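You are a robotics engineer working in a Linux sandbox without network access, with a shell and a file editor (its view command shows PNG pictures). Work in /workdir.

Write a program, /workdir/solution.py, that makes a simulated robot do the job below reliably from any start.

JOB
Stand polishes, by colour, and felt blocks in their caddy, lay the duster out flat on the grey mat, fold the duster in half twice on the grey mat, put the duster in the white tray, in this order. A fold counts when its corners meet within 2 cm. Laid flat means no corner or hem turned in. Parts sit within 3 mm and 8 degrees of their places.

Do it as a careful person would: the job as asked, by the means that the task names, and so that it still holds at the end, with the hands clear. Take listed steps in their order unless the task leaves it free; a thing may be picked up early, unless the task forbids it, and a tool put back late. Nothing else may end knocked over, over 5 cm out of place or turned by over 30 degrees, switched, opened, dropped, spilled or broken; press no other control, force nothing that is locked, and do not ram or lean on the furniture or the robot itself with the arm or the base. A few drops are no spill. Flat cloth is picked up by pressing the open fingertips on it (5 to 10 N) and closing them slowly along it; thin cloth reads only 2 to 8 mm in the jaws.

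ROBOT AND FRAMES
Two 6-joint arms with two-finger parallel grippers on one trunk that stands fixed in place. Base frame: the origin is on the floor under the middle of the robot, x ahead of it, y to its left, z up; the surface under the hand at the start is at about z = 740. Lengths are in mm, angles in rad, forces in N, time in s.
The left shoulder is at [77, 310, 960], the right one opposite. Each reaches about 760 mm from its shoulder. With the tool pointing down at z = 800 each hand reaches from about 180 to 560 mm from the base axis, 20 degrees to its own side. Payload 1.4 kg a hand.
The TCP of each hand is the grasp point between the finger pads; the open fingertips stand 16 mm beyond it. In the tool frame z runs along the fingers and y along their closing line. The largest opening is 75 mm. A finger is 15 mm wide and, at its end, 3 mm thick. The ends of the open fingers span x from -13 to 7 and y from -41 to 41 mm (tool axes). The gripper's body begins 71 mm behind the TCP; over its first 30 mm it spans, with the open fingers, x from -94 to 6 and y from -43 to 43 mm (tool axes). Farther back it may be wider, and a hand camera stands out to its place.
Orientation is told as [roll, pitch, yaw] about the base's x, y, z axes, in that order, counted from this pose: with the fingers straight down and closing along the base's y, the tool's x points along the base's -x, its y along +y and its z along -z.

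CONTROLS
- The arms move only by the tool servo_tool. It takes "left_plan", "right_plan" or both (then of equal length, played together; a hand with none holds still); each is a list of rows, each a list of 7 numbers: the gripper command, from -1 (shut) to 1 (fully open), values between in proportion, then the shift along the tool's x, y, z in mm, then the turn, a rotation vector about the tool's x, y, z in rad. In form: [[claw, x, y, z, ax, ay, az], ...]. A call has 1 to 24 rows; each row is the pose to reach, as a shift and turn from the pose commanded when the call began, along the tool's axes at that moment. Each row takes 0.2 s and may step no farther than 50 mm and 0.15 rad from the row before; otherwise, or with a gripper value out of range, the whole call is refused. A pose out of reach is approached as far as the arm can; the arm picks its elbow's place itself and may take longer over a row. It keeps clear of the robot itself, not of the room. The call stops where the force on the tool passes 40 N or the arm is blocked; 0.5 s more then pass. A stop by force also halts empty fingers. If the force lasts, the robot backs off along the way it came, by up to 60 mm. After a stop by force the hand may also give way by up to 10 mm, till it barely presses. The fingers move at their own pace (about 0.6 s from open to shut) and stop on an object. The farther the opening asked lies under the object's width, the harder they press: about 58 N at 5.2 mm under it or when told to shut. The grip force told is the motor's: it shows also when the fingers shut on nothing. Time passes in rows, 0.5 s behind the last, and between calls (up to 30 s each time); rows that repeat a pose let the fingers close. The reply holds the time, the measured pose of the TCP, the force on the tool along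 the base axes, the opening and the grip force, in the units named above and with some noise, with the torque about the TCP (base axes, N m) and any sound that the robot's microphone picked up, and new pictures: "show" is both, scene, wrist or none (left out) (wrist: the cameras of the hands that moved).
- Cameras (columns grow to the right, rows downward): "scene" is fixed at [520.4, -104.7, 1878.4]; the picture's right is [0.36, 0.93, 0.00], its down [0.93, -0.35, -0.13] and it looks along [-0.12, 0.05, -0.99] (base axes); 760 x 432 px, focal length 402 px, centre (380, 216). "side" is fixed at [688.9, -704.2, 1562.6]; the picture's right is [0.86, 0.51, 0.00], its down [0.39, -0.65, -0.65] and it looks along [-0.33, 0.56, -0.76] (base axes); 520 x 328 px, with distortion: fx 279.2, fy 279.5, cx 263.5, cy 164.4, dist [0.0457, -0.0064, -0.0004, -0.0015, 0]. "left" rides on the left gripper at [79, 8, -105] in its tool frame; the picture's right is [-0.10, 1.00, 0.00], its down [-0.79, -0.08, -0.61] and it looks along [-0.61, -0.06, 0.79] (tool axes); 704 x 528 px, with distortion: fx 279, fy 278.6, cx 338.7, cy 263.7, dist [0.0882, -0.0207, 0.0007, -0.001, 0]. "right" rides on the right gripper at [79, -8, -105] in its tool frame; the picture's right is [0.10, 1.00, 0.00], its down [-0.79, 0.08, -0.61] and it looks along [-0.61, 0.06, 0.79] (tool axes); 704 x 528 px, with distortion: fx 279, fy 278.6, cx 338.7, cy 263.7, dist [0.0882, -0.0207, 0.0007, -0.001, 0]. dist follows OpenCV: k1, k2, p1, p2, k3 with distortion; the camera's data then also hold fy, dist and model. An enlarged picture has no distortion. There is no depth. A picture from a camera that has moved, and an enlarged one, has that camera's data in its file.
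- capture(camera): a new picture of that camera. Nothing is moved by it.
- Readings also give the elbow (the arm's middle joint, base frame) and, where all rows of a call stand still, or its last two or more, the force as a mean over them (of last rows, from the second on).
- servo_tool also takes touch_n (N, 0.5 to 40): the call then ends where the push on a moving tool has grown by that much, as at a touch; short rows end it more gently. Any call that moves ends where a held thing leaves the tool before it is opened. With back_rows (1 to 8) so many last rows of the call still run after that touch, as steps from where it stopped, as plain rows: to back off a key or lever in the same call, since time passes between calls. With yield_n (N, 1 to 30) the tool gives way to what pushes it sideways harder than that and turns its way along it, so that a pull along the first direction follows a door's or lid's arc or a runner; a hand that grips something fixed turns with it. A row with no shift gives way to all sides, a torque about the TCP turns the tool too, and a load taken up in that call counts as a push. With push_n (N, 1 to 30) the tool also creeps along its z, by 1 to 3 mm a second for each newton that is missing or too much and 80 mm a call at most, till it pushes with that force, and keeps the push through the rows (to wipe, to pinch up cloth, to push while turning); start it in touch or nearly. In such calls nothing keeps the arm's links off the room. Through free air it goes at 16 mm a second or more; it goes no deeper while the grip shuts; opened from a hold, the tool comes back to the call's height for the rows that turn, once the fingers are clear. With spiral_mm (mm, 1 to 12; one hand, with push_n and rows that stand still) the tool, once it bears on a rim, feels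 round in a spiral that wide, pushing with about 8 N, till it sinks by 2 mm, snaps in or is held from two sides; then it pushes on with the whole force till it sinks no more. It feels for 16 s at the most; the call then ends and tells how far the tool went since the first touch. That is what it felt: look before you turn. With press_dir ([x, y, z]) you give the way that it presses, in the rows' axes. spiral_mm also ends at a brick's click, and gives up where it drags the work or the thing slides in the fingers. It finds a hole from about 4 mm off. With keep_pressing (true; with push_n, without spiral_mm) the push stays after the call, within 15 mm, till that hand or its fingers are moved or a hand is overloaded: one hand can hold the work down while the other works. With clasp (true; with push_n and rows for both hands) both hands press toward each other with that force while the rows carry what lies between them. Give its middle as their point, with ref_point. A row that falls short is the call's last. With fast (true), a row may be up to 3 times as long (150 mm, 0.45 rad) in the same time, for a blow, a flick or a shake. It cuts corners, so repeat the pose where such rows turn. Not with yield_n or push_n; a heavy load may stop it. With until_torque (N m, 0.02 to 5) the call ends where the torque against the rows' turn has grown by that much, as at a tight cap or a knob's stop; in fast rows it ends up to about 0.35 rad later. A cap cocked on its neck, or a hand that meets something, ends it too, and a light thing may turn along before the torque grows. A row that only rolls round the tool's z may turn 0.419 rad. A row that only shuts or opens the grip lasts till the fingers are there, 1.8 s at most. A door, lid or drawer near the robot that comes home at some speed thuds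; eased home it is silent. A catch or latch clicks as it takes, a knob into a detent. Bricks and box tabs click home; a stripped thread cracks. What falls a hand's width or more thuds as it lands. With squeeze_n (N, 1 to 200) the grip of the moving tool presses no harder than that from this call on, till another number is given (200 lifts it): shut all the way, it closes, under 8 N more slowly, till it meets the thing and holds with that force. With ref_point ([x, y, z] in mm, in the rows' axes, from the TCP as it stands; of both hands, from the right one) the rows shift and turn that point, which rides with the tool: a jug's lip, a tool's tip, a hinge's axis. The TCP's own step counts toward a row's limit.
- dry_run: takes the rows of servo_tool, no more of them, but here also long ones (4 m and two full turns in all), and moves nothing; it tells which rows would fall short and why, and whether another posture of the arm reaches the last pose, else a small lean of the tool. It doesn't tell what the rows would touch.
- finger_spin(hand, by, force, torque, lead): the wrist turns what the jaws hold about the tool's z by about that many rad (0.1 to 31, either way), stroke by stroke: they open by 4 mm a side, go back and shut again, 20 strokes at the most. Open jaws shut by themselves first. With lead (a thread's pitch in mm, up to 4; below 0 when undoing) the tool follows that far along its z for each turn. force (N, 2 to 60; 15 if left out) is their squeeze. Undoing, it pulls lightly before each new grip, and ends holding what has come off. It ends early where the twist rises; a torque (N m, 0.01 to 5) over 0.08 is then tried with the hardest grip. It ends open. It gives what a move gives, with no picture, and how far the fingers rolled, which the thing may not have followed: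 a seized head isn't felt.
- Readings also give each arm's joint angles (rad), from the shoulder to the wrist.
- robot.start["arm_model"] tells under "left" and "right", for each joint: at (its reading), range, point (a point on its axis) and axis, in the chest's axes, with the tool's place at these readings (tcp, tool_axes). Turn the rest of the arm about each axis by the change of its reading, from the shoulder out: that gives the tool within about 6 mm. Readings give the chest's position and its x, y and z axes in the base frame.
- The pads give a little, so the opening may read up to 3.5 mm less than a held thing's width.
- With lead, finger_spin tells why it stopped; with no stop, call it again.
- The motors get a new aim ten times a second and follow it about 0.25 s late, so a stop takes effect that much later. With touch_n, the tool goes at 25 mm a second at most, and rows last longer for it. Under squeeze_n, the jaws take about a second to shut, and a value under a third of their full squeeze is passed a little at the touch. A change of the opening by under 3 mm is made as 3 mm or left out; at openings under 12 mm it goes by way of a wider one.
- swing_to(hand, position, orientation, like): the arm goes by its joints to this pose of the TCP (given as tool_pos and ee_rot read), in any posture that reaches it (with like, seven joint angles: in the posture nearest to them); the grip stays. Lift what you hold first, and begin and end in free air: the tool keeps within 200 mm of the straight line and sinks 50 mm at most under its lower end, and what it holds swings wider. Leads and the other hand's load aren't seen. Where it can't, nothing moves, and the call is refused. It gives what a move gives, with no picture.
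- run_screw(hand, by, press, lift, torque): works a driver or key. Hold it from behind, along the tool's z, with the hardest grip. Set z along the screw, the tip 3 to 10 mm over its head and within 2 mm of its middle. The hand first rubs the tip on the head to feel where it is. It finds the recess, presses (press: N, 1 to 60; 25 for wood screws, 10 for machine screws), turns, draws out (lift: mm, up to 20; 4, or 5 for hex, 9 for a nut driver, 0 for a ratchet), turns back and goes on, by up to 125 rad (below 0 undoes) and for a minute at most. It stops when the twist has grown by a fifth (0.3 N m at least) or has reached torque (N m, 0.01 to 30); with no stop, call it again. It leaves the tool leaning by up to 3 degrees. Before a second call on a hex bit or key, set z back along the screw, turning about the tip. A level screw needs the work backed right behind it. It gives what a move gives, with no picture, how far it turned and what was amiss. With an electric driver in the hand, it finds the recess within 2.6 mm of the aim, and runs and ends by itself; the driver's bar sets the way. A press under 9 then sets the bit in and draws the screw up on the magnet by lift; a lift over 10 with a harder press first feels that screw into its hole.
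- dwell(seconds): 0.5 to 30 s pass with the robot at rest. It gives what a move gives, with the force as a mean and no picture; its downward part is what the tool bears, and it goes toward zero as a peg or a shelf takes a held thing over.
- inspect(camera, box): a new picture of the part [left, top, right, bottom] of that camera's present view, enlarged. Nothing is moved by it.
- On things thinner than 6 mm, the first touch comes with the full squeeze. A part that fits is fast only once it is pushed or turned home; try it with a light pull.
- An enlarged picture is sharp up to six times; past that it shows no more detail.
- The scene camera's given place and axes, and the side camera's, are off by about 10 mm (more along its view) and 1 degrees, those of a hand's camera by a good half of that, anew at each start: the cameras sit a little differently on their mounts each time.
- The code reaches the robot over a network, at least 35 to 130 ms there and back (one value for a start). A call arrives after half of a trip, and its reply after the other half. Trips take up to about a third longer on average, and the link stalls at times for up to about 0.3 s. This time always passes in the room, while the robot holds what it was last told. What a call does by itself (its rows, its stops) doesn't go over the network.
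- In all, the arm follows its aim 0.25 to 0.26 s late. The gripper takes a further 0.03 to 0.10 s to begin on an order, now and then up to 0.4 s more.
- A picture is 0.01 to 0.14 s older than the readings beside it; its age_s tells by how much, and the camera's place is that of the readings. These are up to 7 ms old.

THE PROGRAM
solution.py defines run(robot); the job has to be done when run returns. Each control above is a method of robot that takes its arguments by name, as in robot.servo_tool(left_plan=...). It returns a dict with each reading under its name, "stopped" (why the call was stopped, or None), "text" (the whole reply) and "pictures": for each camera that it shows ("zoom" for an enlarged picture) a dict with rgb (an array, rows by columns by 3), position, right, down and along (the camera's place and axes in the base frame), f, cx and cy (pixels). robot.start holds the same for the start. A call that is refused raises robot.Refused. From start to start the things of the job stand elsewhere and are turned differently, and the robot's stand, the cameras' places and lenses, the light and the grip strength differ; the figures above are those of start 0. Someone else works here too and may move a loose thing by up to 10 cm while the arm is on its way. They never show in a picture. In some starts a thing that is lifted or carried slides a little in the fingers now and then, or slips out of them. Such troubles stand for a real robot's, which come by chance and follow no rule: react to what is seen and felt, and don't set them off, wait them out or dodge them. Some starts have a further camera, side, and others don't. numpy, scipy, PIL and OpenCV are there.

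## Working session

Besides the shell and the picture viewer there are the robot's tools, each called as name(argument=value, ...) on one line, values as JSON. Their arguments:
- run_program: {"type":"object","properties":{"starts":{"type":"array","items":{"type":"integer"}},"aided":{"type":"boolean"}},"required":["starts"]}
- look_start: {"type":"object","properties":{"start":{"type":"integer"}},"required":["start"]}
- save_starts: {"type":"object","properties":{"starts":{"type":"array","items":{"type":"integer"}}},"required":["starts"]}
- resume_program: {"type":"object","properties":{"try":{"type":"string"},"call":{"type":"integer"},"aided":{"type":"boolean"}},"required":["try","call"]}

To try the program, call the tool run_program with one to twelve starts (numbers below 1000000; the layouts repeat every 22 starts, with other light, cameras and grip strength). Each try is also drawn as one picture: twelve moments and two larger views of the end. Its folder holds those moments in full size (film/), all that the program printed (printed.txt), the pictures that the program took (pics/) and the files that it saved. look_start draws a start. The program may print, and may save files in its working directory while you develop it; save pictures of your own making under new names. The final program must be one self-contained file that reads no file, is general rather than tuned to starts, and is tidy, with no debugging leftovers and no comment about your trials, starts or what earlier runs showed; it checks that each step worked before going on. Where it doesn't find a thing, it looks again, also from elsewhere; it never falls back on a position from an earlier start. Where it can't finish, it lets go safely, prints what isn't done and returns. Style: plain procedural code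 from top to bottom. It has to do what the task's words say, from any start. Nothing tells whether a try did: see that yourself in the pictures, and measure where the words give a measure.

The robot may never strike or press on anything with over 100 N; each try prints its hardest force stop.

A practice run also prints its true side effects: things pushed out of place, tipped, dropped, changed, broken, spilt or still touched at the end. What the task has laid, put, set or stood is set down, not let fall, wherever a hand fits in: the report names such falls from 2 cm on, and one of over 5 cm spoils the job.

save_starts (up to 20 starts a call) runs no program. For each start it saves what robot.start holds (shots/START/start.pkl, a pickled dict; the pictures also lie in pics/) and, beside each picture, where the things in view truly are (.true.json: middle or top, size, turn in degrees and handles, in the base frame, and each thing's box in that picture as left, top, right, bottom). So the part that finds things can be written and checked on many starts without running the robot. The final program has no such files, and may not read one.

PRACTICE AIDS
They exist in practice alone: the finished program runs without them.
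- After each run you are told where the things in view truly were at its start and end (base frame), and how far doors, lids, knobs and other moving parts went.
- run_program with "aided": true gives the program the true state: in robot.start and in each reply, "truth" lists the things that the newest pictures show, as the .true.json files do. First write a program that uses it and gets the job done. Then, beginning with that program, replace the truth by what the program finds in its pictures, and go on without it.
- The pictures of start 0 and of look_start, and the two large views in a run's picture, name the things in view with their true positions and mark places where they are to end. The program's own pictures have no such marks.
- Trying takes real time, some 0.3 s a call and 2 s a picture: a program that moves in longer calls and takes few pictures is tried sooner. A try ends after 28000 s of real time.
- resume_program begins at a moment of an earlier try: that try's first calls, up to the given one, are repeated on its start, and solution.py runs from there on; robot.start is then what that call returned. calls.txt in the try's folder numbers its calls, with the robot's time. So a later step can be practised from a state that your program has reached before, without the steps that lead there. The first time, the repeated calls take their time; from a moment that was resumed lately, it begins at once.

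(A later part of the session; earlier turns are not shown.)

```bash
cd /workdir/dev; cat src/70_duster_vision.py src/75_duster_handling.py src/77_laying_out.py
```

```text
# ---------------------------------------------------------------- seeing the duster

CLOTH_Z = 743.0
DUSTER_SIZE = 300.0
SQUARE = np.array([[-1, -1], [1, -1], [1, 1], [-1, 1]]) * DUSTER_SIZE / 2


def yellowness(logs):
    """High on the duster; low on bench, mat, tray and robot."""
    return np.minimum(logs[..., 1] - logs[..., 2], 4 * (logs[..., 0] - logs[..., 1]) + 1.2)


def cloth_outline(view, low, high, step=1.0, z=CLOTH_Z):
    """The outline of the largest yellow patch in a rectangle, or None."""
    points = plan_grid(low, high, z, step)
    plan, seen = from_above(view, yellowness(log_colours(view)), points)
    clear = plan[seen & (plan > 0.7)]
    if len(clear) * step ** 2 < 4000:
        return None
    mask = (seen & (plan > max(0.55, 0.5 * np.median(clear)))).astype(np.uint8)
    mask = cv2.morphologyEx(mask, cv2.MORPH_OPEN, np.ones((3, 3), np.uint8))
    contour = max(cv2.findContours(mask, cv2.RETR_EXTERNAL, cv2.CHAIN_APPROX_NONE)[0], key=cv2.contourArea)[:, 0]
    outline = points[contour[:, 1], contour[:, 0], :2]
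    return outline if area_of(outline) > 0 else outline[::-1]


def area_of(outline):
    x, y = np.asarray(outline).T
    return (x @ np.roll(y, -1) - y @ np.roll(x, -1)) / 2


def corner_indices(outline):
    """Where along an outline the corners of the largest quadrilateral inside it lie."""
    hull = np.sort(cv2.convexHull(outline.astype(np.float32), returnPoints=False).ravel())
    points = outline[hull]
    best = (0, None)
    for i, j in itertools.combinations(range(len(hull)), 2):
        chord, offsets = points[j] - points[i], points - points[i]
        heights = chord[0] * offsets[:, 1] - chord[1] * offsets[:, 0]
        if np.ptp(heights) > best[0]:
            best = (np.ptp(heights), [i, j, heights.argmin(), heights.argmax()])
    return np.sort(hull[best[1]])


def describe_cloth(outline):
    """Corners and sides of an outline, counter-clockwise from the near right corner."""
    marks = corner_indices(outline)
    marks = np.roll(marks, -outline[marks].sum(1).argmin())
    sides = [np.roll(outline, -a, axis=0)[:(b - a) % len(outline) + 1] for a, b in zip(marks, np.roll(marks, -1))]
    return {"outline": outline, "corners": outline[marks], "sides": sides, "area": area_of(outline),
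            "middle": outline[marks].mean(0)}


def see_duster():
    """Find the duster on the bench with the scene camera and describe it from close up."""
    middle = STATE["mat"][:2, 3]
    for _ in range(2):
        outline = cloth_outline(scene_view(), middle + [-270, -760], middle + [380, 400], 3.0)
        if outline is not None:
            low, high = outline.min(0) - 20, outline.max(0) + 20
            view = scene_view(low, high)
            outline = cloth_outline(view, low, high)
        if outline is not None:
            return dict(describe_cloth(outline), view=view)
        park(*HANDS)
    raise Unfinished("the duster is not to be seen")


def has_moved(cloth):
    """Whether the duster now shows where it did not lie before."""
    points = plan_grid(cloth["outline"].min(0) - 120, cloth["outline"].max(0) + 120, CLOTH_Z, 4.0)
    view = scene_view()
    plan, seen = from_above(view, yellowness(log_colours(view)), points)
    polygon = cloth["outline"][::3].astype(np.float32)
    return sum(-120 < cv2.pointPolygonTest(polygon, point.tolist(), True) < -7 for point in points[seen & (plan > 0.8)][:, :2]) > 60


def point_of(side, mark):
    """The point of a side that lies level with a mark, along the side."""
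    return side[np.argsort(np.abs((side - mark) @ unit(side[-1] - side[0])))[:7]].mean(0)


def middle_of(side):
    """The middle of a side and the inward normal there."""
    return point_of(side, (side[0] + side[-1]) / 2), left_of(unit(side[-1] - side[0]))


def left_of(v):
    return np.array([-v[1], v[0]])


def bulges(side):
    """How far the points of a side stand out from the straight line between its corners."""
    return (side[0] - side) @ left_of(unit(side[-1] - side[0]))


def turn_of(corners):
    """The turn of the square that best fits four corners."""
    return np.angle((corners - corners.mean(0)) @ [1, 1j] @ (SQUARE @ [1, -1j]))


def bluntness(cloth):
    """How far each corner falls short of the point where its two edges would meet."""
    shortfalls = []
    for k in range(4):
        lines = []
        for side in (cloth["sides"][k], cloth["sides"][k - 1][::-1]):
            reach = np.linalg.norm(side - side[0], axis=1)
            piece = side[(reach > 35) & (reach < 90)]
            if len(piece) < 5:
                return [DUSTER_SIZE] * 4
            lines.append((piece.mean(0), np.linalg.svd(piece - piece.mean(0), full_matrices=False)[2][0]))
        (a, along_a), (b, along_b) = lines
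        meeting = a + along_a * np.linalg.lstsq(np.c_[along_a, -along_b], b - a, rcond=None)[0][0]
        shortfalls.append(np.linalg.norm(cloth["outline"] - meeting, axis=1).min())
    return shortfalls


def lies_flat(cloth, slack=1):
    """Whether the outline is that of the whole duster, with no corner or hem turned in."""
    corners = cloth["corners"]
    lengths = np.linalg.norm(corners - np.roll(corners, 1, axis=0), axis=1)
    diagonals = np.linalg.norm(corners[:2] - corners[2:], axis=1)
    return (lengths.min() > DUSTER_SIZE - 7 * slack and diagonals.min() > DUSTER_SIZE * 2 ** 0.5 - 10 * slack
            and cloth["area"] > (0.985 - 0.02 * slack) * DUSTER_SIZE ** 2 and max(bluntness(cloth)) < 8
            and max(np.abs(bulges(side)).max() for side in cloth["sides"]) < 12 + 2 * slack)


# ---------------------------------------------------------------- handling cloth

TILTS = np.arange(0.4, 0.73, 0.04)
PINCH_FORCE = 5.5
STROKE_FORCE = 4.0
CLOTH_FRICTION = 0.65


def leaned(tool, about, toward, angle):
    """The tool swung about a place, so that its fingers point more toward a level direction."""
    pivot = pose(place=about)
    return nudged(pivot, np.r_[0, 0, 0, np.cross(-UP, at(toward, 0)) * angle]) @ inverse(pivot) @ tool


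def nearest_workable(hand, spot, yaw, tilt, opening=0, toward=(1, 0), lean=None):
    """The workable pose with the fingertips at a spot whose tilt and lean are nearest to the wish; or None."""
    leans = [0.0] if lean is None else np.arange(-0.6, 1.45, 0.1)
    changes = np.arange(-0.2, 0.41, 0.05 if lean is None else 0.1)
    for angle, change in sorted(itertools.product(leans, changes), key=lambda o: abs(o[0] - (lean or 0)) + 2 * abs(o[1])):
        tool = leaned(tip_pose(spot, yaw, tilt + change), spot, toward, angle)
        if workable(hand, [tool], opening):
            return tool
    return None


def whole(paths):
    """Whether every hand has a pose for every step."""
    return all(path is not None and all(tool is not None for tool in path) for path in paths.values())


def hover(tools, opening):
    """Bring hands over their places from their own sides, the fingers set."""
    set_jaws({hand: opening for hand in tools})
    apart = 25 * (len(tools) - 1)
    for height, aside in ((900, 2 * apart), (815, 0.6 * apart)):
        travel({hand: raised(hand, shifted(tool, [0, SIDE[hand] * aside, 0]), height) for hand, tool in tools.items()})


def press_down(tools, forces):
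    """Set fingertips down on cloth from just above, and press."""
    move({hand: [shifted(tool, UP * 12)] for hand, tool in tools.items()}, 20)
    settle({hand: reading_for(hand, shifted(tool, UP * 12)) for hand, tool in tools.items()}, 1.5, 2)
    follow({hand: [reading_for(hand, tool), pressing(hand, tool, forces[hand])] for hand, tool in tools.items()}, 8)


def has_cloth(hand):
    return width(hand) > 1.0


def take_ridge(tools, opening, forces):
    """Press, shut the fingers slowly while the push eases, and lift the ridge between them a little."""
    press_down(tools, forces)
    shares = np.r_[np.linspace(0, 1, int(opening / 4.5) + 1)[1:], 1, 1]
    play({hand: [pressing(hand, tool, forces[hand] * (1 - 0.35 * share)) for share in shares] for hand, tool in tools.items()},
         {hand: opening * (1 - shares) for hand in tools})
    move({hand: [shifted(tool, UP * 15)] for hand, tool in tools.items()}, 10)


def spread_ridge(tools, opening):
    """Undo a pinch: press lightly, open the fingers along the cloth and lift them off."""
    follow({hand: [pressing(hand, tool, PINCH_FORCE)] for hand, tool in tools.items()}, 8)
    set_jaws({hand: opening for hand in tools}, int(opening / 7))
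    move({hand: [shifted(tool, UP * 22)] for hand, tool in tools.items()}, 12)


def come_over(cloth, tools, opening):
    """Bring the hands over the duster; withdraw them again if it has moved meanwhile."""
    hover(tools, opening)
    if has_moved(cloth):
        withdraw(*tools)
        return False
    return True


def pinch(cloth, tools, opening):
    """Pinch the duster up with each hand, trying again where one gets none; else all withdraw."""
    if not come_over(cloth, tools, opening):
        return False
    empty = tools
    for deeper, force in ((0, PINCH_FORCE), (5, PINCH_FORCE + 3), (9, PINCH_FORCE)):
        empty = {hand: shifted(tools[hand], at(direction(yaw_of(tools[hand])) * deeper, 0)) for hand in empty}
        take_ridge(empty, opening, dict.fromkeys(empty, force))
        log_pinch(empty)
        empty = [hand for hand in tools if not has_cloth(hand)]
        if not empty:
            return True
        spread_ridge({hand: tools[hand] for hand in empty}, opening)
    spread_ridge(tools, opening)
    withdraw(*tools)
    return False


def let_go(*hands, opening=30):
    """Open the fingers where they are, draw them up out of the cloth and take the arms away."""
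    set_jaws({hand: opening for hand in hands}, int(opening / 7))
    withdraw(*hands)


def withdraw(*hands):
    tools = {hand: where(hand) for hand in hands}
    apart = 50 * (len(hands) - 1)
    move({hand: [shifted(tool, UP * 35), raised(hand, shifted(tool, [0, SIDE[hand] * apart, 0]), tool[2, 3] + 100)]
          for hand, tool in tools.items()}, 15)
    park(*hands)


def sliding_path(hand, spots, swing, opening=0):
    """Poses that draw the fingertips through some spots, pointing away from the shoulder but for a swing."""
    return [nearest_workable(hand, at(spot, CLOTH_Z), bearing_to(hand, spot) - SIDE[hand] * swing, 0.5, opening)
            for spot in spots]


def stroke(paths, opening=0, force=STROKE_FORCE):
    """Slide cloth along under the pressed fingertips."""
    firsts = {hand: path[0] for hand, path in paths.items()}
    hover(firsts, opening)
    press_down(firsts, dict.fromkeys(paths, force))
    tips = {hand: np.array([apply(tool, [0, 0, TIP_REACH])[:2] for tool in path]) for hand, path in paths.items()}
    follow({hand: [pressing(hand, tool, force, CLOTH_FRICTION * step / max(np.linalg.norm(step), 4))
                   for tool, step in zip(path, np.gradient(tips[hand], axis=0))] for hand, path in paths.items()}, 10)
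    log_stroke(paths)
    move({hand: [path[-1]] for hand, path in paths.items()}, 8)
    withdraw(*paths)


# ---------------------------------------------------------------- laying the duster out

SWINGS = (0, 0.3, -0.3, 0.6, -0.6, 0.9, 1.2)
DRAG_OPENING = 40.0


def on_mat(points, margin):
    return np.abs(apply(inverse(STATE["mat"]), np.c_[points, np.zeros(len(points))])[:, :2]).max() < MAT_HALF - margin


def spot_near(outline, corner, yaw, margin):
    """The place nearest to a corner where both open fingertips stand on the cloth and on the bench."""
    soles = [along * direction(yaw) + aside * DRAG_OPENING / 2 * direction(yaw + np.pi / 2)
             for along in (0, 10) for aside in (-1, 1)]
    polygon = np.maximum(outline[::3], [STATE["mat"][0, 3] - MAT_HALF - 18, -np.inf]).astype(np.float32)
    offsets = plan_grid((-120, -120), (120, 120), 0, 3)[..., :2].reshape(-1, 2)
    spots = (corner + offset for offset in offsets[np.argsort(np.linalg.norm(offsets, axis=1))])
    return next((spot for spot in spots
                 if all(cv2.pointPolygonTest(polygon, (spot + sole).tolist(), True) > margin for sole in soles)), corner)


def dragging_path(hand, start, end, yaws):
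    """Workable poses along a straight line, all with one tilt; or None."""
    for tilt in TILTS:
        path = [tip_pose(at(start + (end - start) * part, CLOTH_Z), yaws[0] + (yaws[1] - yaws[0]) * part, tilt)
                for part in np.linspace(0, 1, 5)]
        if workable(hand, path[::-1], DRAG_OPENING):
            return path
    return None


def drag(cloth, paths):
    """Pinch the duster, draw it along just clear of the bench and set it down."""
    if pinch(cloth, {hand: path[0] for hand, path in paths.items()}, DRAG_OPENING):
        move({hand: [*(shifted(tool, UP * 20) for tool in path), shifted(path[-1], UP * 4)]
              for hand, path in paths.items()}, 18)
        let_go(*paths, opening=DRAG_OPENING)


def lift_corners_onto_mat(cloth, margin):
    """Carry the two corners that face the mat over its edge, which would turn them under."""
    edge = STATE["mat"][1, 3] - MAT_HALF
    yaws = {hand: [-SIDE[hand] * turn for turn in (1.3, 0.8, 0.4)] for hand in HANDS}
    for beyond in (150, 110, 75, 50):
        paths = {}
        for hand, corner in zip(HANDS, cloth["corners"][[3, 2]]):
            starts = ((spot_near(cloth["outline"], corner, yaw, margin), yaw) for yaw in yaws[hand])
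            tries = (dragging_path(hand, start, np.maximum(start, [0, edge + beyond]), (yaw, yaw)) for start, yaw in starts)
            paths[hand] = next((path for path in tries if path), None)
        if whole(paths):
            return drag(cloth, paths)
    drag_by_edge(cloth)


def drag_by_edge(cloth):
    """Pinch the middle of the edge that leads the way to the mat's middle and draw the duster there."""
    middle = STATE["mat"][:2, 3]
    way = 1 if middle[1] > cloth["middle"][1] else -1
    edge, inward = middle_of(cloth["sides"][1 + way])
    start = edge + 22 * inward
    end = np.array([np.clip(start[0], middle[0] - 50, middle[0]), middle[1] + way * (DUSTER_SIZE / 2 - 22)])
    for share, swing, hand in itertools.product((1, 0.75, 0.5, 0.3), (0, 0.25, 0.5), HANDS):
        yaws = [-SIDE[hand] * (np.pi / 2 - swing) + wrapped(turn, np.pi) for turn in (heading(inward) + np.pi / 2, 0)]
        path = dragging_path(hand, start, start + (end - start) * share, yaws)
        if path:
            return drag(cloth, {hand: path})
    raise Unfinished("the duster lies out of reach")


def pull_corners(cloth):
    """Stroke a left and a right corner out to where they belong when the duster lies flat on the mat."""
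    corners, middle = cloth["corners"], STATE["mat"][:2, 3] + [np.clip(440 - STATE["mat"][0, 3], -10, 10), 0]
    turn = np.clip(turn_of(corners), -0.04, 0.04)
    goals = middle + np.clip(corners.mean(0) - middle, -8, 8) + 1.02 * SQUARE @ rot(UP * turn)[:2, :2].T
    outward = ((goals - corners) * SQUARE).sum(1) / np.linalg.norm(SQUARE[0])
    need = outward + 0.5 * np.linalg.norm(goals - corners, axis=1)
    paths = {}
    for hand, choices in (("right", (0, 1)), ("left", (3, 2))):
        for k, swing in itertools.product(sorted(choices, key=lambda k: -need[k]), SWINGS):
            inset = 24 * unit(unit(corners[k - 1] - corners[k]) + unit(corners[k - 3] - corners[k]))
            spots = np.linspace(corners[k] + inset, goals[k] - 24 * unit(SQUARE[k]), 3)
            if need[k] > -3 and hand not in paths and whole({hand: (path := sliding_path(hand, spots, swing))}):
                paths[hand] = path
    if paths:
        stroke(paths)


def free_corner(cloth):
    """Lift the duster near its worst corner till that hangs open, and lay it down trailing."""
    corners = cloth["corners"]
    k = np.argmin([np.linalg.norm(corners - corner, axis=1).sum() - blunt for corner, blunt in zip(corners, bluntness(cloth))])
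    proper = corners[k - 1] + corners[k - 3] - corners[k - 2]
    inward = unit(corners[k - 2] - proper)
    depth = np.clip(2 * np.linalg.norm(cloth["outline"] - proper, axis=1).min() + 35, 80, 150)
    marks = [(0.6, 0.6), (0.7, 1.15), (1.1, 0.8), (1.5, 0.35), (1.7, 0.15)]
    for hand in sorted(HANDS, key=lambda hand: -SIDE[hand] * proper[1]):
        for swing in SWINGS:
            spot = proper + inward * depth
            yaw = bearing_to(hand, spot) - SIDE[hand] * swing
            path = [nearest_workable(hand, at(spot, CLOTH_Z), yaw, 0.5, DRAG_OPENING)]
            path += [nearest_workable(hand, at(proper + inward * depth * far, MAT_Z + depth * high), yaw, 0.5, 0, inward, 0)
                     for far, high in marks]
            if whole({hand: path}):
                if pinch(cloth, {hand: path[0]}, DRAG_OPENING):
                    move({hand: path[1:]}, 14)
                    let_go(hand)
                return


def lay_out():
    """Bring the duster to lie flat and square on the mat; gives its description."""
    steps = []
    while len(steps) < 20:
        cloth = see_duster()
        log_cloth(cloth, steps)
        middle, stuck = STATE["mat"][:2, 3], steps[-3:] == ["pull"] * 3
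        if lies_flat(cloth, 2 if stuck else 1) and on_mat(cloth["outline"], 4) and abs(turn_of(cloth["corners"])) < 0.12:
            return cloth
        if cloth["corners"][2:, 1].min() < middle[1] - MAT_HALF + 12 and steps.count("lift") < 3:
            lift_corners_onto_mat(cloth, 9 + 5 * steps.count("lift"))
            steps.append("lift")
        elif abs(cloth["middle"][1] - middle[1]) > 90 and steps.count("drag") < 3:
            drag_by_edge(cloth)
            steps.append("drag")
        elif steps[-4:] == ["pull"] * 4 and (max(bluntness(cloth)) > 10 or cloth["area"] < 0.88 * DUSTER_SIZE ** 2):
            free_corner(cloth)
            steps.append("free")
        else:
            pull_corners(cloth)
            steps.append("pull")
    raise Unfinished("the duster will not lie flat")
```

```bash
cd /workdir/dev; cat e7.py e8.py e9.py e10.py | head -220; cat build.py; cat lg.sh sh1.sh; cat devutil.py
```

```text
import core
from core import *
from devutil import *
import pickle,traceback
I=lambda x:np.round(x).astype(int).tolist()
REC={}
def tb(): STATE['robot'].capture(camera='scene');return corners()
def spread(): e=corners()[:,:2];return max(np.linalg.norm(a-b) for a in e for b in e)
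def cal(robot):
    begin(robot)
    for h in HANDS: set_up_arm(h)
    park(*HANDS);calibrate_scene_camera()
    for h in HANDS: calibrate_arm(h)
    save('cal')
def pic(name,d,r=None,c=None):
    v=d['view'];c=(d['outline'].min(0)+d['outline'].max(0))/2 if c is None else c;r=r or np.ptp(d['outline'],axis=0).max()/2+20;s=r/130
    im,ok=from_above(v,v['rgb'],plan_grid(c-r,c+r-.01,744,s));im=(im*ok[...,None])[...,::-1].copy()
    for p in corners(): cv2.circle(im,tuple(np.round((p[:2]-c+r)[::-1]/s).astype(int).tolist()),2,(255,0,0),-1)
    SN[0]+=1;cv2.imwrite('s%02d_%s.png'%(SN[0],name),im)
def log_cloth(d,steps):
    c=d['corners'];log('L',steps[-1:],'A %.3f'%(d['area']/9e4),I(np.linalg.norm(c-np.roll(c,-1,0),axis=1)),I(bluntness(d)),I(d['middle']-STATE['mat'][:2,3]),STATE['robot'].truth['duster']['lies_open'])
    if steps: pic('L'+steps[-1],d,240,STATE['mat'][:2,3] if steps[-1]!='lift' else d['middle']);save('lay%d'%len(steps))
def log_press(tools): REC['tip']={h:(apply(where(h),[7,0,16])-apply(T,[7,0,16]))[:2] for h,T in tools.items()}
def log_pinch(tools): log('W',[(h[0],width(h),I(REC['tip'][h]),round(float(np.arccos(-T[2,2])),2)) for h,T in tools.items()])
def log_hang(): z=tb();log('hang',I(z-z.mean(0)),I(z[:,2].min()-742),width('right'))
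for f in (log,log_cloth,log_press,log_pinch,log_hang): setattr(core,f.__name__,f)
def keep(name,d):
    REC[name]=dict(view=d['view'],outline=d['outline'],c=d['corners'],true=corners(),m=STATE['mat'][:2,3]);pickle.dump(REC,open('rec.pkl','wb'));pic(name,d);save(name)
def guarded(f):
    def run(robot):
        try: f(robot)
        except Exception: log('EXC',traceback.format_exc()[-250:].replace('\n','|'))
    return run
def true_tray():
    t=STATE['robot'].truth['white tray'];return to_w(t['top'])[:2],wrapped(np.radians(t['yaw'])+yaw_of(STATE['mat']),np.pi/2)
def step1():
    for n in range(3):
        d=lay_out();keep('laid',d);way=fold_once(d,8+3*n)
        if way: break
    d=see_duster();e=corners()[:,:2];log('F1',way,I([e[0]-e[3],e[1]-e[2]]));keep('fold1',d)
    turn_strip(d,way);d=see_duster();keep('turned',d)
def step2():
    for n in range(3):
        d=see_duster();c0=corners()[:,:2];ax=unit(d['sides'][0][-1]-d['sides'][0][0]);A=np.array([ax,left_of(ax)]).T;ix=[3,0,2,1]
        if fold_again(d,2*n): break
    d=see_duster();e=corners()[:,:2];log('F2 B-T',I(np.array([c0[3]-c0[0],c0[2]-c0[1]])@A),'rel',I((e-e.mean(0))[ix]@A),'max %.1f'%spread());keep('fold2',d)
def step3():
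    for n in range(2):
        d=see_duster();tray=see_tray();t=true_tray();log('tray err',I(tray['middle']-t[0]),I(np.degrees(tray['yaw']-t[1])))
        carry_to_tray(d,tray);d=see_duster();e=corners();t2=true_tray();R=rot(UP*t2[1])[:2,:2];o=(d['outline']-t2[0])@R
        log('TR max %.1f'%spread(),I((e-e.mean(0))[[3,0,2,1],:2]@R[:,::-1]*[-1,1]),'z',I(e[:,2]-744),'box',I([o.min(0),o.max(0)]),'moved',I(t2[0]-t[0]));keep('tray',d)
        if in_tray(d['middle'],tray): break
from e7 import *
IX=[3,0,2,1]
def ssnap(name,c,r=130,z=790):
    R=STATE['robot']
    if 'sidep' not in STATE: STATE['sidep']=R.capture(camera='side')['pictures']['side']
    p=STATE['sidep'];v=dict(p,pose=camera_pose(p))
    u=project(v,at(c,z));w=r*v['f']/np.linalg.norm(at(c,z)-v['pose'][:3,3])
    im=R.inspect(camera='side',box=[int(max(0,u[0]-w*1.25)),int(max(0,u[1]-w)),int(u[0]+w*1.25),int(u[1]+w)])['pictures']['zoom']['rgb']
    SN[0]+=1;cv2.imwrite('s%02d_%s.png'%(SN[0],name),cv2.resize(im[...,::-1],(440,352),interpolation=cv2.INTER_AREA))
def zs(name,hand,w=150):
    a=ARMS[hand];k='wc'+hand
    if k not in STATE: STATE[k]=hand_view(hand)
    u=project(STATE[k],[0,0,25],a['mount'])
    r=STATE['robot'].inspect(camera=hand,box=[int(u[0]-w*1.33),int(max(0,u[1]-w*1.3)),int(u[0]+w*1.33),int(min(527,u[1]+w*.7))])
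    SN[0]+=1;im=r['pictures']['zoom']['rgb'][...,::-1]
    cv2.imwrite('s%02d_%s.png'%(SN[0],name),cv2.resize(np.clip((im/255.)**.75*255,0,255).astype('uint8'),(400,300),interpolation=cv2.INTER_AREA))
def tips(): return {h:apply(where(h),[0,0,16]) for h in HANDS}
def stage(name,A,pics=''):
    e=tb()[IX];t=tips();o=t['right'].copy();o[2]=742;A3=np.eye(3);A3[:2,:2]=A
    log(name,I((e-o)@A3),'zR',I(t['right'][2]-742),'L',I((t['left']-t['right'])@A3),'W',width('left'),width('right'),'max %.0f'%spread())
    if 's' in pics: ssnap(name,(t['left'][:2]+t['right'][:2])/2+A[:,0]*30)
    if 'l' in pics: zs(name+'L','left')
    if 'r' in pics: zs(name+'R','right')
def plan2(cloth,r2=0,l2=0,share=1,ci=7,oi=10,op=44,opl=44,tl=.7,tr=.3,**k):
    sides=cloth['sides'];ahead=unit(sides[0][-1]-sides[0][0]);hem,crease=(sides[0][0]+sides[0][-1])/2,(sides[2][0]+sides[2][-1])/2;G={};S={}
    for hand,side,mark,depth,tilt,o in (('left',sides[2],(1-share)*hem+share*crease+l2*ahead,ci,tl,opl),('right',sides[0],hem+r2*ahead,oi,tr,op)):
        inward=-SIDE[hand]*left_of(ahead);S[hand]=(point_of(side,mark)+depth*inward,inward,tilt)
        G[hand]=nearest_workable(hand,at(S[hand][0],CLOTH_Z+(hand=='left')),heading(inward),tilt,o)
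    return G,S,ahead
def spots2(S,ahead,shift,marks,pull=0):
    return {h:[nearest_workable(h,at(s+shift+ahead*a-inw*pull,MAT_Z+z),heading(inw),t,0,ahead,l) for a,z,l in marks] for h,(s,inw,t) in S.items()}
def brief(name,A):
    e=tb()[IX];t=tips();r=(e-e.mean(0))[:,:2]@A
    log(name,I(r),'z',I(e[:,2]-742),'zR',I(t['right'][2]-742),I(t['left'][2]-742),'L',I((t['left']-t['right'])[:2]@A),'W',width('left'),width('right'),'max %.0f'%spread())
def lab2(pics=True,**k):
    d=see_duster();G,S,ax=plan2(d,**k);A=np.array([ax,left_of(ax)]).T;op={'left':k.get('opl',44),'right':k.get('op',44)}
    shift=np.array([STATE['mat'][0,3]-50-d['middle'][0],0])
    hover(G,44);set_jaws(op);press_down(G,[k.get('fl',10),k.get('fr',7)]);stage('press',A);set_jaws({h:0 for h in G},9);stage('shut',A,'lr'*pics)
    move({h:[shifted(T,UP*15)] for h,T in G.items()},10)
    move(spots2(S,ax,0*shift,[(0,53,0),(20,108,.1)]),12)
    move(spots2(S,ax,shift,[(170,150,.2)]),12);stage('hang',A,'lr'*pics)
    move(spots2(S,ax,shift,[(160,138,.2),(130,120,.25),(91,87,.3),(49,52,.3),(19,22,.3),(0,11,.3)]),12);brief('z11',A)
    move(spots2(S,ax,shift,[(-8,4,.3),(-25,4,.3)]),8);brief('z4',A)
    move(spots2(S,ax,shift,[(-30,4,.7),(-50,4,.7)]),8);brief('z4 l.7',A)
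    move(spots2(S,ax,shift,[(-55,1,.7),(-75,1,.7)]),8);brief('z1 l.7',A)
    let_go(*HANDS);d=see_duster();pic('end',d);brief('end',A)
def spots3(S,ahead,shift,marks,pull=0):
    return {h:[nearest_workable2(h,at(s+shift+ahead*m[0]-inw*pull,MAT_Z+m[1]),heading(inw),t,ahead,m[2] if h=='right' else m[3]) for m in marks] for h,(s,inw,t) in S.items()}
def nearest_workable2(hand,spot,yaw,tilt,toward,lean):
    for angle,change in sorted(itertools.product(np.arange(-.6,1.5,.1),np.arange(-.2,.41,.1)),key=lambda o:abs(o[0]-lean)+2*abs(o[1])):
        tool=leaned(tip_pose(spot,yaw,tilt+change),spot,toward,angle)
        if workable(hand,[tool],0): return tool
def lab3(variants,**k):
    d=see_duster();G,S,ax=plan2(d,**k);A=np.array([ax,left_of(ax)]).T;op={'left':k.get('opl',44),'right':k.get('op',44)}
    shift=np.array([STATE['mat'][0,3]-25-d['middle'][0],0])
    hover(G,44);set_jaws(op);press_down(G,[k.get('fl',10),k.get('fr',7)]);stage('press',A);set_jaws({h:0 for h in G},9);stage('shut',A)
    move({h:[shifted(T,UP*15)] for h,T in G.items()},10)
    move(spots2(S,ax,0*shift,[(0,53,0),(20,108,.1)]),12)
    for n,(lr,ll,drag,pics) in enumerate(variants):
        move(spots3(S,ax,shift,[(150+drag,165,.3,.3),(150+drag,155,lr,ll)]),12);stage('hang',A,'r'*pics)
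        move(spots3(S,ax,shift,[(145+drag,135,lr,ll),(118+drag*.7,112,lr,ll),(75+drag*.3,85,lr,ll),(40,55,min(lr,1.1),min(ll,1.1))]),12);brief('mid',A)
        if pics: zs('mid','right');ssnap('mid',tips()['right'][:2]+[50,60])
        move(spots3(S,ax,shift,[(17,28,min(lr,.8),min(ll,.8)),(3,11,min(lr,.5),min(ll,.5))]),10);brief('DOWN %s'%[lr,ll,drag],A)
        if n<len(variants)-1: move(spots3(S,ax,shift,[(40,70,.3,.3),(110,135,.3,.3)]),14)
    let_go(*HANDS);d=see_duster();pic('end',d);brief('end',A)
def scoop_pose(hand,spot,inward,lean,opening,flip=1,tilt=0):
    tool=leaned(tool_pose([0,0,0],heading(flip*left_of(inward)),tilt),np.zeros(3),inward,lean)
    edges=[apply(tool,[tip_point(tilt)[0],s*(opening/2+3),TIP_REACH]) for s in (1,-1)]
    return shifted(tool,spot-min(edges,key=lambda e:e[2]))
def scoop(d,lean=.75,op=30,deep=22,pin=False,force=3,flip=1,look=True,frac=.5,tilt=0):
    side=d['sides'][3];edge=point_of(side,side[0]*(1-frac)+side[-1]*frac);inw=left_of(unit(side[-1]-side[0]));A=np.array([inw,left_of(inw)]).T;h='right'
    P=lambda a,z=0,o=op:scoop_pose(h,at(edge+inw*a,MAT_Z+z),inw,lean,o,flip,tilt)
    log('scoop ok',[workable(h,[P(a)],op) for a in (-12,deep)])
    if pin:
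        T=nearest_workable('left',at(edge+inw*95+left_of(inw)*15,CLOTH_Z+5),heading(-left_of(inw)),.6,0);hover({'left':T},0);press_down({'left':T},[5])
    c0=tb()[IX];hover({h:P(-12)},op);press_down({h:P(-12)},[force])
    follow({h:[pressing(h,P(deep),force)]},5);c1=tb()[IX];log('pushed',I((c1-c0)[:,:2]@A),'tip',I((where(h)[:3,3]-P(deep)[:3,3])))
    if look: zs('in',h,120);ssnap('in',edge,70,750)
    os_=np.linspace(op,0,9)[1:];play({h:[pressing(h,P(deep,max(0,5-o/3),max(o,4)),force*.5) for o in os_]+[pressing(h,P(deep,5,4),0)]*2},{h:[*os_,0,0]})
    if look: zs('shut',h,120)
    if pin: withdraw('left')
    move({h:[P(deep,25,4)]},8);log('scooped',width(h),I((tb()[IX]-c0)[:,:2]@A))
    return P,A,edge,inw
def log_scoop(T): log('scoop',I(where('right')[:3,3]-T[:3,3]),width('right'))
core.log_scoop=log_scoop
def slot(tag):
    import os
    for k in range(99):
        try: os.close(os.open('/workdir/dev/q/%s_%d'%(tag,k),os.O_CREAT|os.O_EXCL));return k
        except FileExistsError: pass
        except OSError: return int(np.random.default_rng().integers(99))
def record(name,c,r=190,**k):
    v=scene_view(c-r,c+r);tb();REC[name]=dict(view=v,true=corners(),m=STATE['mat'][:2,3],tools={h:where(h) for h in HANDS},W={h:width(h) for h in HANDS},**k);pickle.dump(REC,open('rec.pkl','wb'))
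def spots4(S,ahead,shift,marks,dz=0):
    return {h:[nearest_workable(h,at(s+shift+ahead*m[0],MAT_Z+m[1]+(h=='left')*dz*min(1,m[1]/100)),heading(inw),t,0,ahead,m[2] if h=='right' else m[3]) for m in marks] for h,(s,inw,t) in S.items()}
def lab4(variants,**k):
    d=see_duster();G,S,ax=plan2(d,**k);A=np.array([ax,left_of(ax)]).T;op={'left':k.get('opl',44),'right':k.get('op',44)};c0=tb()[IX][:,:2]@A
    shift=np.array([STATE['mat'][0,3]-25-d['middle'][0],0])
    hover(G,44);set_jaws(op);press_down(G,[k.get('fl',10),k.get('fr',7)]);set_jaws({h:0 for h in G},int(max(op.values())/4.5))
    move({h:[shifted(T,UP*15)] for h,T in G.items()},10);record('pinch2',d['middle'],ax=ax,S=S,cs=d['corners'])
    move(spots2(S,ax,0*shift,[(0,53,0),(20,108,.1)]),12)
    for n,(lr,ll,drag,dz) in enumerate(variants):
        move(spots4(S,ax,shift,[(150+drag,165,.3,.3)],dz),12)
        if n==0:
            e=tb()[IX];t=tips();v=e-t['right'];log('P',k,'TB0',I([c0[1]-c0[0],c0[3]-c0[2]]),'len',I(np.linalg.norm(v,axis=1)),'lat',I(v[:,:2]@A[:,1]),'W',width('left'),width('right'))
        move(spots4(S,ax,shift,[(150+drag,155,lr,ll),(145+drag,135,lr,ll),(118+drag*.7,112,lr,ll),(75+drag*.3,85,lr,ll),(40,55,min(lr,1.1),min(ll,1.1)),(17,28,min(lr,.8),min(ll,.8)),(3,11,min(lr,.5),min(ll,.5))],dz),12)
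        record('down%d'%n,d['middle']+shift+ax*75,130,p=(lr,ll,drag,dz));e=corners()[IX]
        log('D',lr,ll,drag,dz,I((e-e.mean(0))[:,:2]@A),'max %.0f'%spread())
        if n<len(variants)-1: move(spots4(S,ax,shift,[(40,70,.3,.3),(110,135,.3,.3)],dz),14)
    let_go(*HANDS);d=see_duster();keep('fold2',d);log('F2 max %.0f'%spread())
def step3():
    for n in range(2):
        d=see_duster();tray=see_tray();t=true_tray()
        carry_to_tray(d,tray);d=see_duster();e=corners();t2=true_tray();R=rot(UP*t2[1])[:2,:2];o=(d['outline']-t2[0])@R
        log('TR',TUNE['tl'],'max %.1f'%spread(),I((e-e.mean(0))[IX,:2]@R),'z',I(e[:,2]-744),'box',I([o.min(0),o.max(0)]),'moved',I(t2[0]-t[0]));keep('tray',d)
        if in_tray(d['middle'],tray): break
def log_hang(): z=tb();log('hang',I(z[IX,2]-742),width('right'))
core.log_hang=log_hang
def log_slide(turn,shift): log('SL',round(turn,2),I(shift),'max %.1f'%spread())
core.log_slide=log_slide
def step3():
    tray=see_tray();t=true_tray();d=bring_to_rim(tray);keep('staged',d)
    for n in range(2):
        draw_into_tray(d,tray,6+3*n);d=see_duster();e=corners();t2=true_tray();R=rot(UP*(t2[1]+np.pi/2))[:2,:2];o=(d['outline']-t2[0])@R
        log('TR max %.1f'%spread(),I((e-e.mean(0))[IX,:2]@R),'z',I(e[:,2]-744),'box',I([o.min(0),o.max(0)]),'moved',I(t2[0]-t[0]));keep('tray',d)
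        if in_tray(d['middle'],tray): break
def log_hang():
    e=tb();w=direction(true_tray()[1]+np.pi/2);log('at',I((e-e.mean(0))[IX,:2]@np.array([w,left_of(w)]).T),'max %.0f'%spread(),width('right'))
    if REC.get('pics'): zs('t','right',170)
core.log_hang=log_hang
def step4(op):
    tray=see_tray();t=true_tray();d=see_duster()
    for n in range(2):
        draw_into_tray(d,tray,op+4*n);d=see_duster();e=corners();t2=true_tray();R=rot(UP*(t2[1]+np.pi/2))[:2,:2];o=(d['outline']-t2[0])@R
        log('TR max %.1f'%spread(),I((e-e.mean(0))[IX,:2]@R),'z',I(e[:,2]-744),'box',I([o.min(0),o.max(0)]),'moved',I(t2[0]-t[0]));keep('tray',d)
        if in_tray(d['middle'],tray): break
from e8 import *
def rel(A,name=''):
    e=tb()[IX];t=true_tray();log(name,I((e-e.mean(0))[:,:2]@A),'z',I(e[:,2]-742),'max %.0f'%spread(),'W',width('right'),'tray',I((t[0]-REC['t0'])@A))
def tray_end():
    d=see_duster();e=corners();t2=true_tray();R=rot(UP*(t2[1]+np.pi/2))[:2,:2];o=(d['outline']-t2[0])@R
    log('TR max %.1f'%spread(),I((e-e.mean(0))[IX,:2]@R),'z',I(e[IX,2]-744),'box',I([o.min(0),o.max(0)]),'moved',I(t2[0]-REC['t0']));keep('tray',d)
def wide(op=58,ti=0,H=88,tf=9,pics=True,lean=.1,end=-22,tilt=.68):
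    tray=see_tray();REC['t0']=true_tray()[0];cloth=see_duster();h='right'
    way=direction(tray['yaw']+np.pi/2);A=np.array([way,left_of(way)]).T;edge,inward=middle_of(last_crease(cloth,way));rel(A,'0')
    P=lambda far,z,l=lean,o=0:nearest_workable(h,at(tray['middle']+way*far,MAT_Z+z),tray['yaw'],tilt,o,way,l)
    g=edge+(op/2+ti)*inward;f0=(g-tray['middle'])@way
    G=nearest_workable(h,at(g,STACK_Z),tray['yaw'],tilt,op,way,0)
    if not pinch(cloth,{h:G},op,[tf]): return
    move({h:[P(f0,50),P(f0+5,H)]},9);rel(A,'up')
    if pics: ssnap('up',g,110,770)
    move({h:[P(75,H)]},9);rel(A,'over')
    if pics: ssnap('over',tray['middle']+way*90,110,770)
    move({h:[P(40,H-15),P(0,50),P(end+5,30),P(end,10,0)]},9);rel(A,'down')
    if pics: ssnap('down',tray['middle'],110,760)
    os_=np.linspace(0,op-4,12)[1:]
    follow({h:[pressing(h,P(end,7,0),4)]},8)
    play({h:[pressing(h,P(end-o/2,7,0,o),4) for o in os_]},{h:list(os_)});rel(A,'open')
    withdraw(h);tray_end()
    if pics: ssnap('end',tray['middle'],110,760)
def under(spot,head,lean,op,tilt=0):
    return scoop_pose('right',spot,direction(head),lean,op,-1,tilt)
def low_scoop(lean=1.1,skew=.5,op=40,deep=28,force=2,H=88,pics=True,endlean=.6,end=-58):
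    tray=see_tray();REC['t0']=true_tray()[0];cloth=see_duster();h='right'
    way=direction(tray['yaw']+np.pi/2);A=np.array([way,left_of(way)]).T;edge,inward=middle_of(last_crease(cloth,way));rel(A,'0')
    head=heading(way)-skew;hd=direction(head);c0=tb().mean(0)
    S=lambda a,z=0,o=op,l=lean:under(at(edge+inward*deep/2+hd*(a-deep/2)/np.cos(skew),MAT_Z+z),head,l,o)
    log('ok',[workable(h,[S(a)],op) for a in (-15,deep)])
import glob
src=''.join(open(f).read() for f in sorted(glob.glob('/workdir/dev/src/*.py')))
open('/workdir/dev/core.py','w').write(src.rstrip()+'\n')
# usage: lg.sh run-prefix grep-regex [max lines each]
cd /workdir; for d in $(ls -d runs/$1* | sort -V); do echo "== ${d#runs/}  warn:$(grep -c 'reach\|blocked' $d/dev.txt)"; grep -v "\] call \|saved" $d/dev.txt | grep -E "$2" | head -${3:-12} | sed 's/^\[[0-9]* //; s/, /,/g' | cut -c1-170; done
# usage: sh1.sh n cols [w h]: log and pictures of the newest n runs
cd /workdir; ds=$(ls runs | sort -V | tail -$1); date +%H:%M
for d in $ds; do echo == $d; grep -vE "saved|${5:-zzz}" runs/$d/dev.txt | cut -d']' -f2- | cut -c1-170; tail -3 runs/$d/printed.txt | cut -c1-200; done; cd dev; rm -f ../out/a.png; python3 - $2 ${3:-360} ${4:-270} "${6:-.}" $ds <<'P'
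import sys,glob,re
from mont import *
W,H=int(sys.argv[2]),int(sys.argv[3])
fs=[f for r in sys.argv[5:] for f in sorted(glob.glob('/workdir/runs/'+r+'/s[0-9]*.png')) if re.search(sys.argv[4],f.split('/')[-1])]
def fit(i): s=min(W/i.shape[1],H/i.shape[0]);return cv2.resize(i,None,fx=s,fy=s,interpolation=cv2.INTER_AREA)
if fs: mont([fit(cv2.imread(f)) for f in fs],int(sys.argv[1]),'/workdir/out/a.png',1,[f.split('/')[-2].split('start')[1]+' '+f.split('/')[-1][4:-4] for f in fs])
P
import pickle,numpy as np,core,cv2,time
np.set_printoptions(linewidth=200,suppress=True,precision=1)
LIMIT=[1e9]
class Spy:
    """Counts calls, keeps the newest truth, and logs."""
    def __init__(s,robot,n=0): s.r=robot;s.n=n;s.start=robot.start;s.Refused=robot.Refused;s.truth={};s.keep(robot.start);s.f=open('dev.txt','a');s.t=robot.start.get('time_s',0)
    def keep(s,r):
        seen=set()
        for t in r.get('truth') or []:
            k=t['name']+('2' if t['name'] in seen else '');seen.add(t['name']);s.truth[k]=t
    def __getattr__(s,name):
        def f(**kw):
            if s.t>LIMIT[0]: LIMIT[0]=1e9;raise core.Unfinished('dev time limit')
            r=getattr(s.r,name)(**kw);s.n+=1;s.keep(r);s.t=r.get('time_s',s.t)
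            if r.get('stopped') or 'out of reach' in r['text'] or 'sound' in r['text']:
                log('call',s.n,name,'stopped:',str(r.get('stopped'))[8:62],[l for l in r['text'].split('\n') if 'reach' in l or 'sound' in l],[(h,r[h+'_tool_pos'],r[h+'_force']) for h in core.HANDS if 'limit' in str(r.get('stopped')) and h in r['stopped']],[f.name for f in __import__('traceback').extract_stack()[-6:-2]] if r.get('stopped') else '')
            return r
        return f
def log(*a):
    s=core.STATE.get('robot')
    with open('dev.txt','a') as f: print('[%s %.0f]'%(getattr(s,'n','-'),getattr(s,'t',0)),*a,file=f)
def begin(robot):
    core.STATE.clear();core.ARMS.clear()
    core.STATE.update(robot=Spy(robot),reply=robot.start)
def save(name):
    S={k:v for k,v in core.STATE.items() if k!='robot'}
    pickle.dump((S,core.ARMS,core.STATE['robot'].n,core.STATE['robot'].truth),open(name+'.pkl','wb'));log('saved',name)
def load(robot,path):
    S,A,n,truth=pickle.load(open(path,'rb'))
    core.STATE.clear();core.ARMS.clear();core.STATE.update(S);core.ARMS.update(A)
    if robot is not None:
        core.STATE['robot']=Spy(robot,n);truth.update(core.STATE['robot'].truth);core.STATE['robot'].truth=truth
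def to_w(p):
    """true base frame -> the program's mat frame"""
    m=core.STATE['robot'].truth['grey mat']
    return core.apply(core.STATE['mat'],np.array(p,float)-m['top'])
def tool_text(h):
    r=core.STATE['reply'];T=core.where(h)
    return '%s tip %s w %.1f F %s lag %s'%(h,core.apply(T,[0,0,16]),core.width(h),np.array(r[h+'_force']),core.gap(core.ARMS[h]['command'],core.read_pose(h))[:3])
SN=[0]
def snap(name,low=None,high=None,hand=None):
    m=core.STATE['mat'][:2,3]
    low=m+[-270,-560] if low is None else np.array(low);high=m+[260,240] if high is None else np.array(high)
    v=core.scene_view(low,high)
    im=core.from_above(v,v['rgb'],core.plan_grid(low,high,742,1.3))[0]
    SN[0]+=1;cv2.imwrite('s%02d_%s.png'%(SN[0],name),im[...,::-1])
    d=core.STATE['robot'].truth.get('duster')
    if d: log(name,'corners',(to_w(d['own_corners'])-[m[0],m[1],742]).round().astype(int).tolist(),d['top_z'],d['lies_open'])
def wsnap(name,hand):
    v=core.hand_view(hand);SN[0]+=1;cv2.imwrite('s%02d_%s.png'%(SN[0],name),v['rgb'][:408,44:660,::-1])
def corners(): return to_w(core.STATE['robot'].truth['duster']['own_corners'])
```

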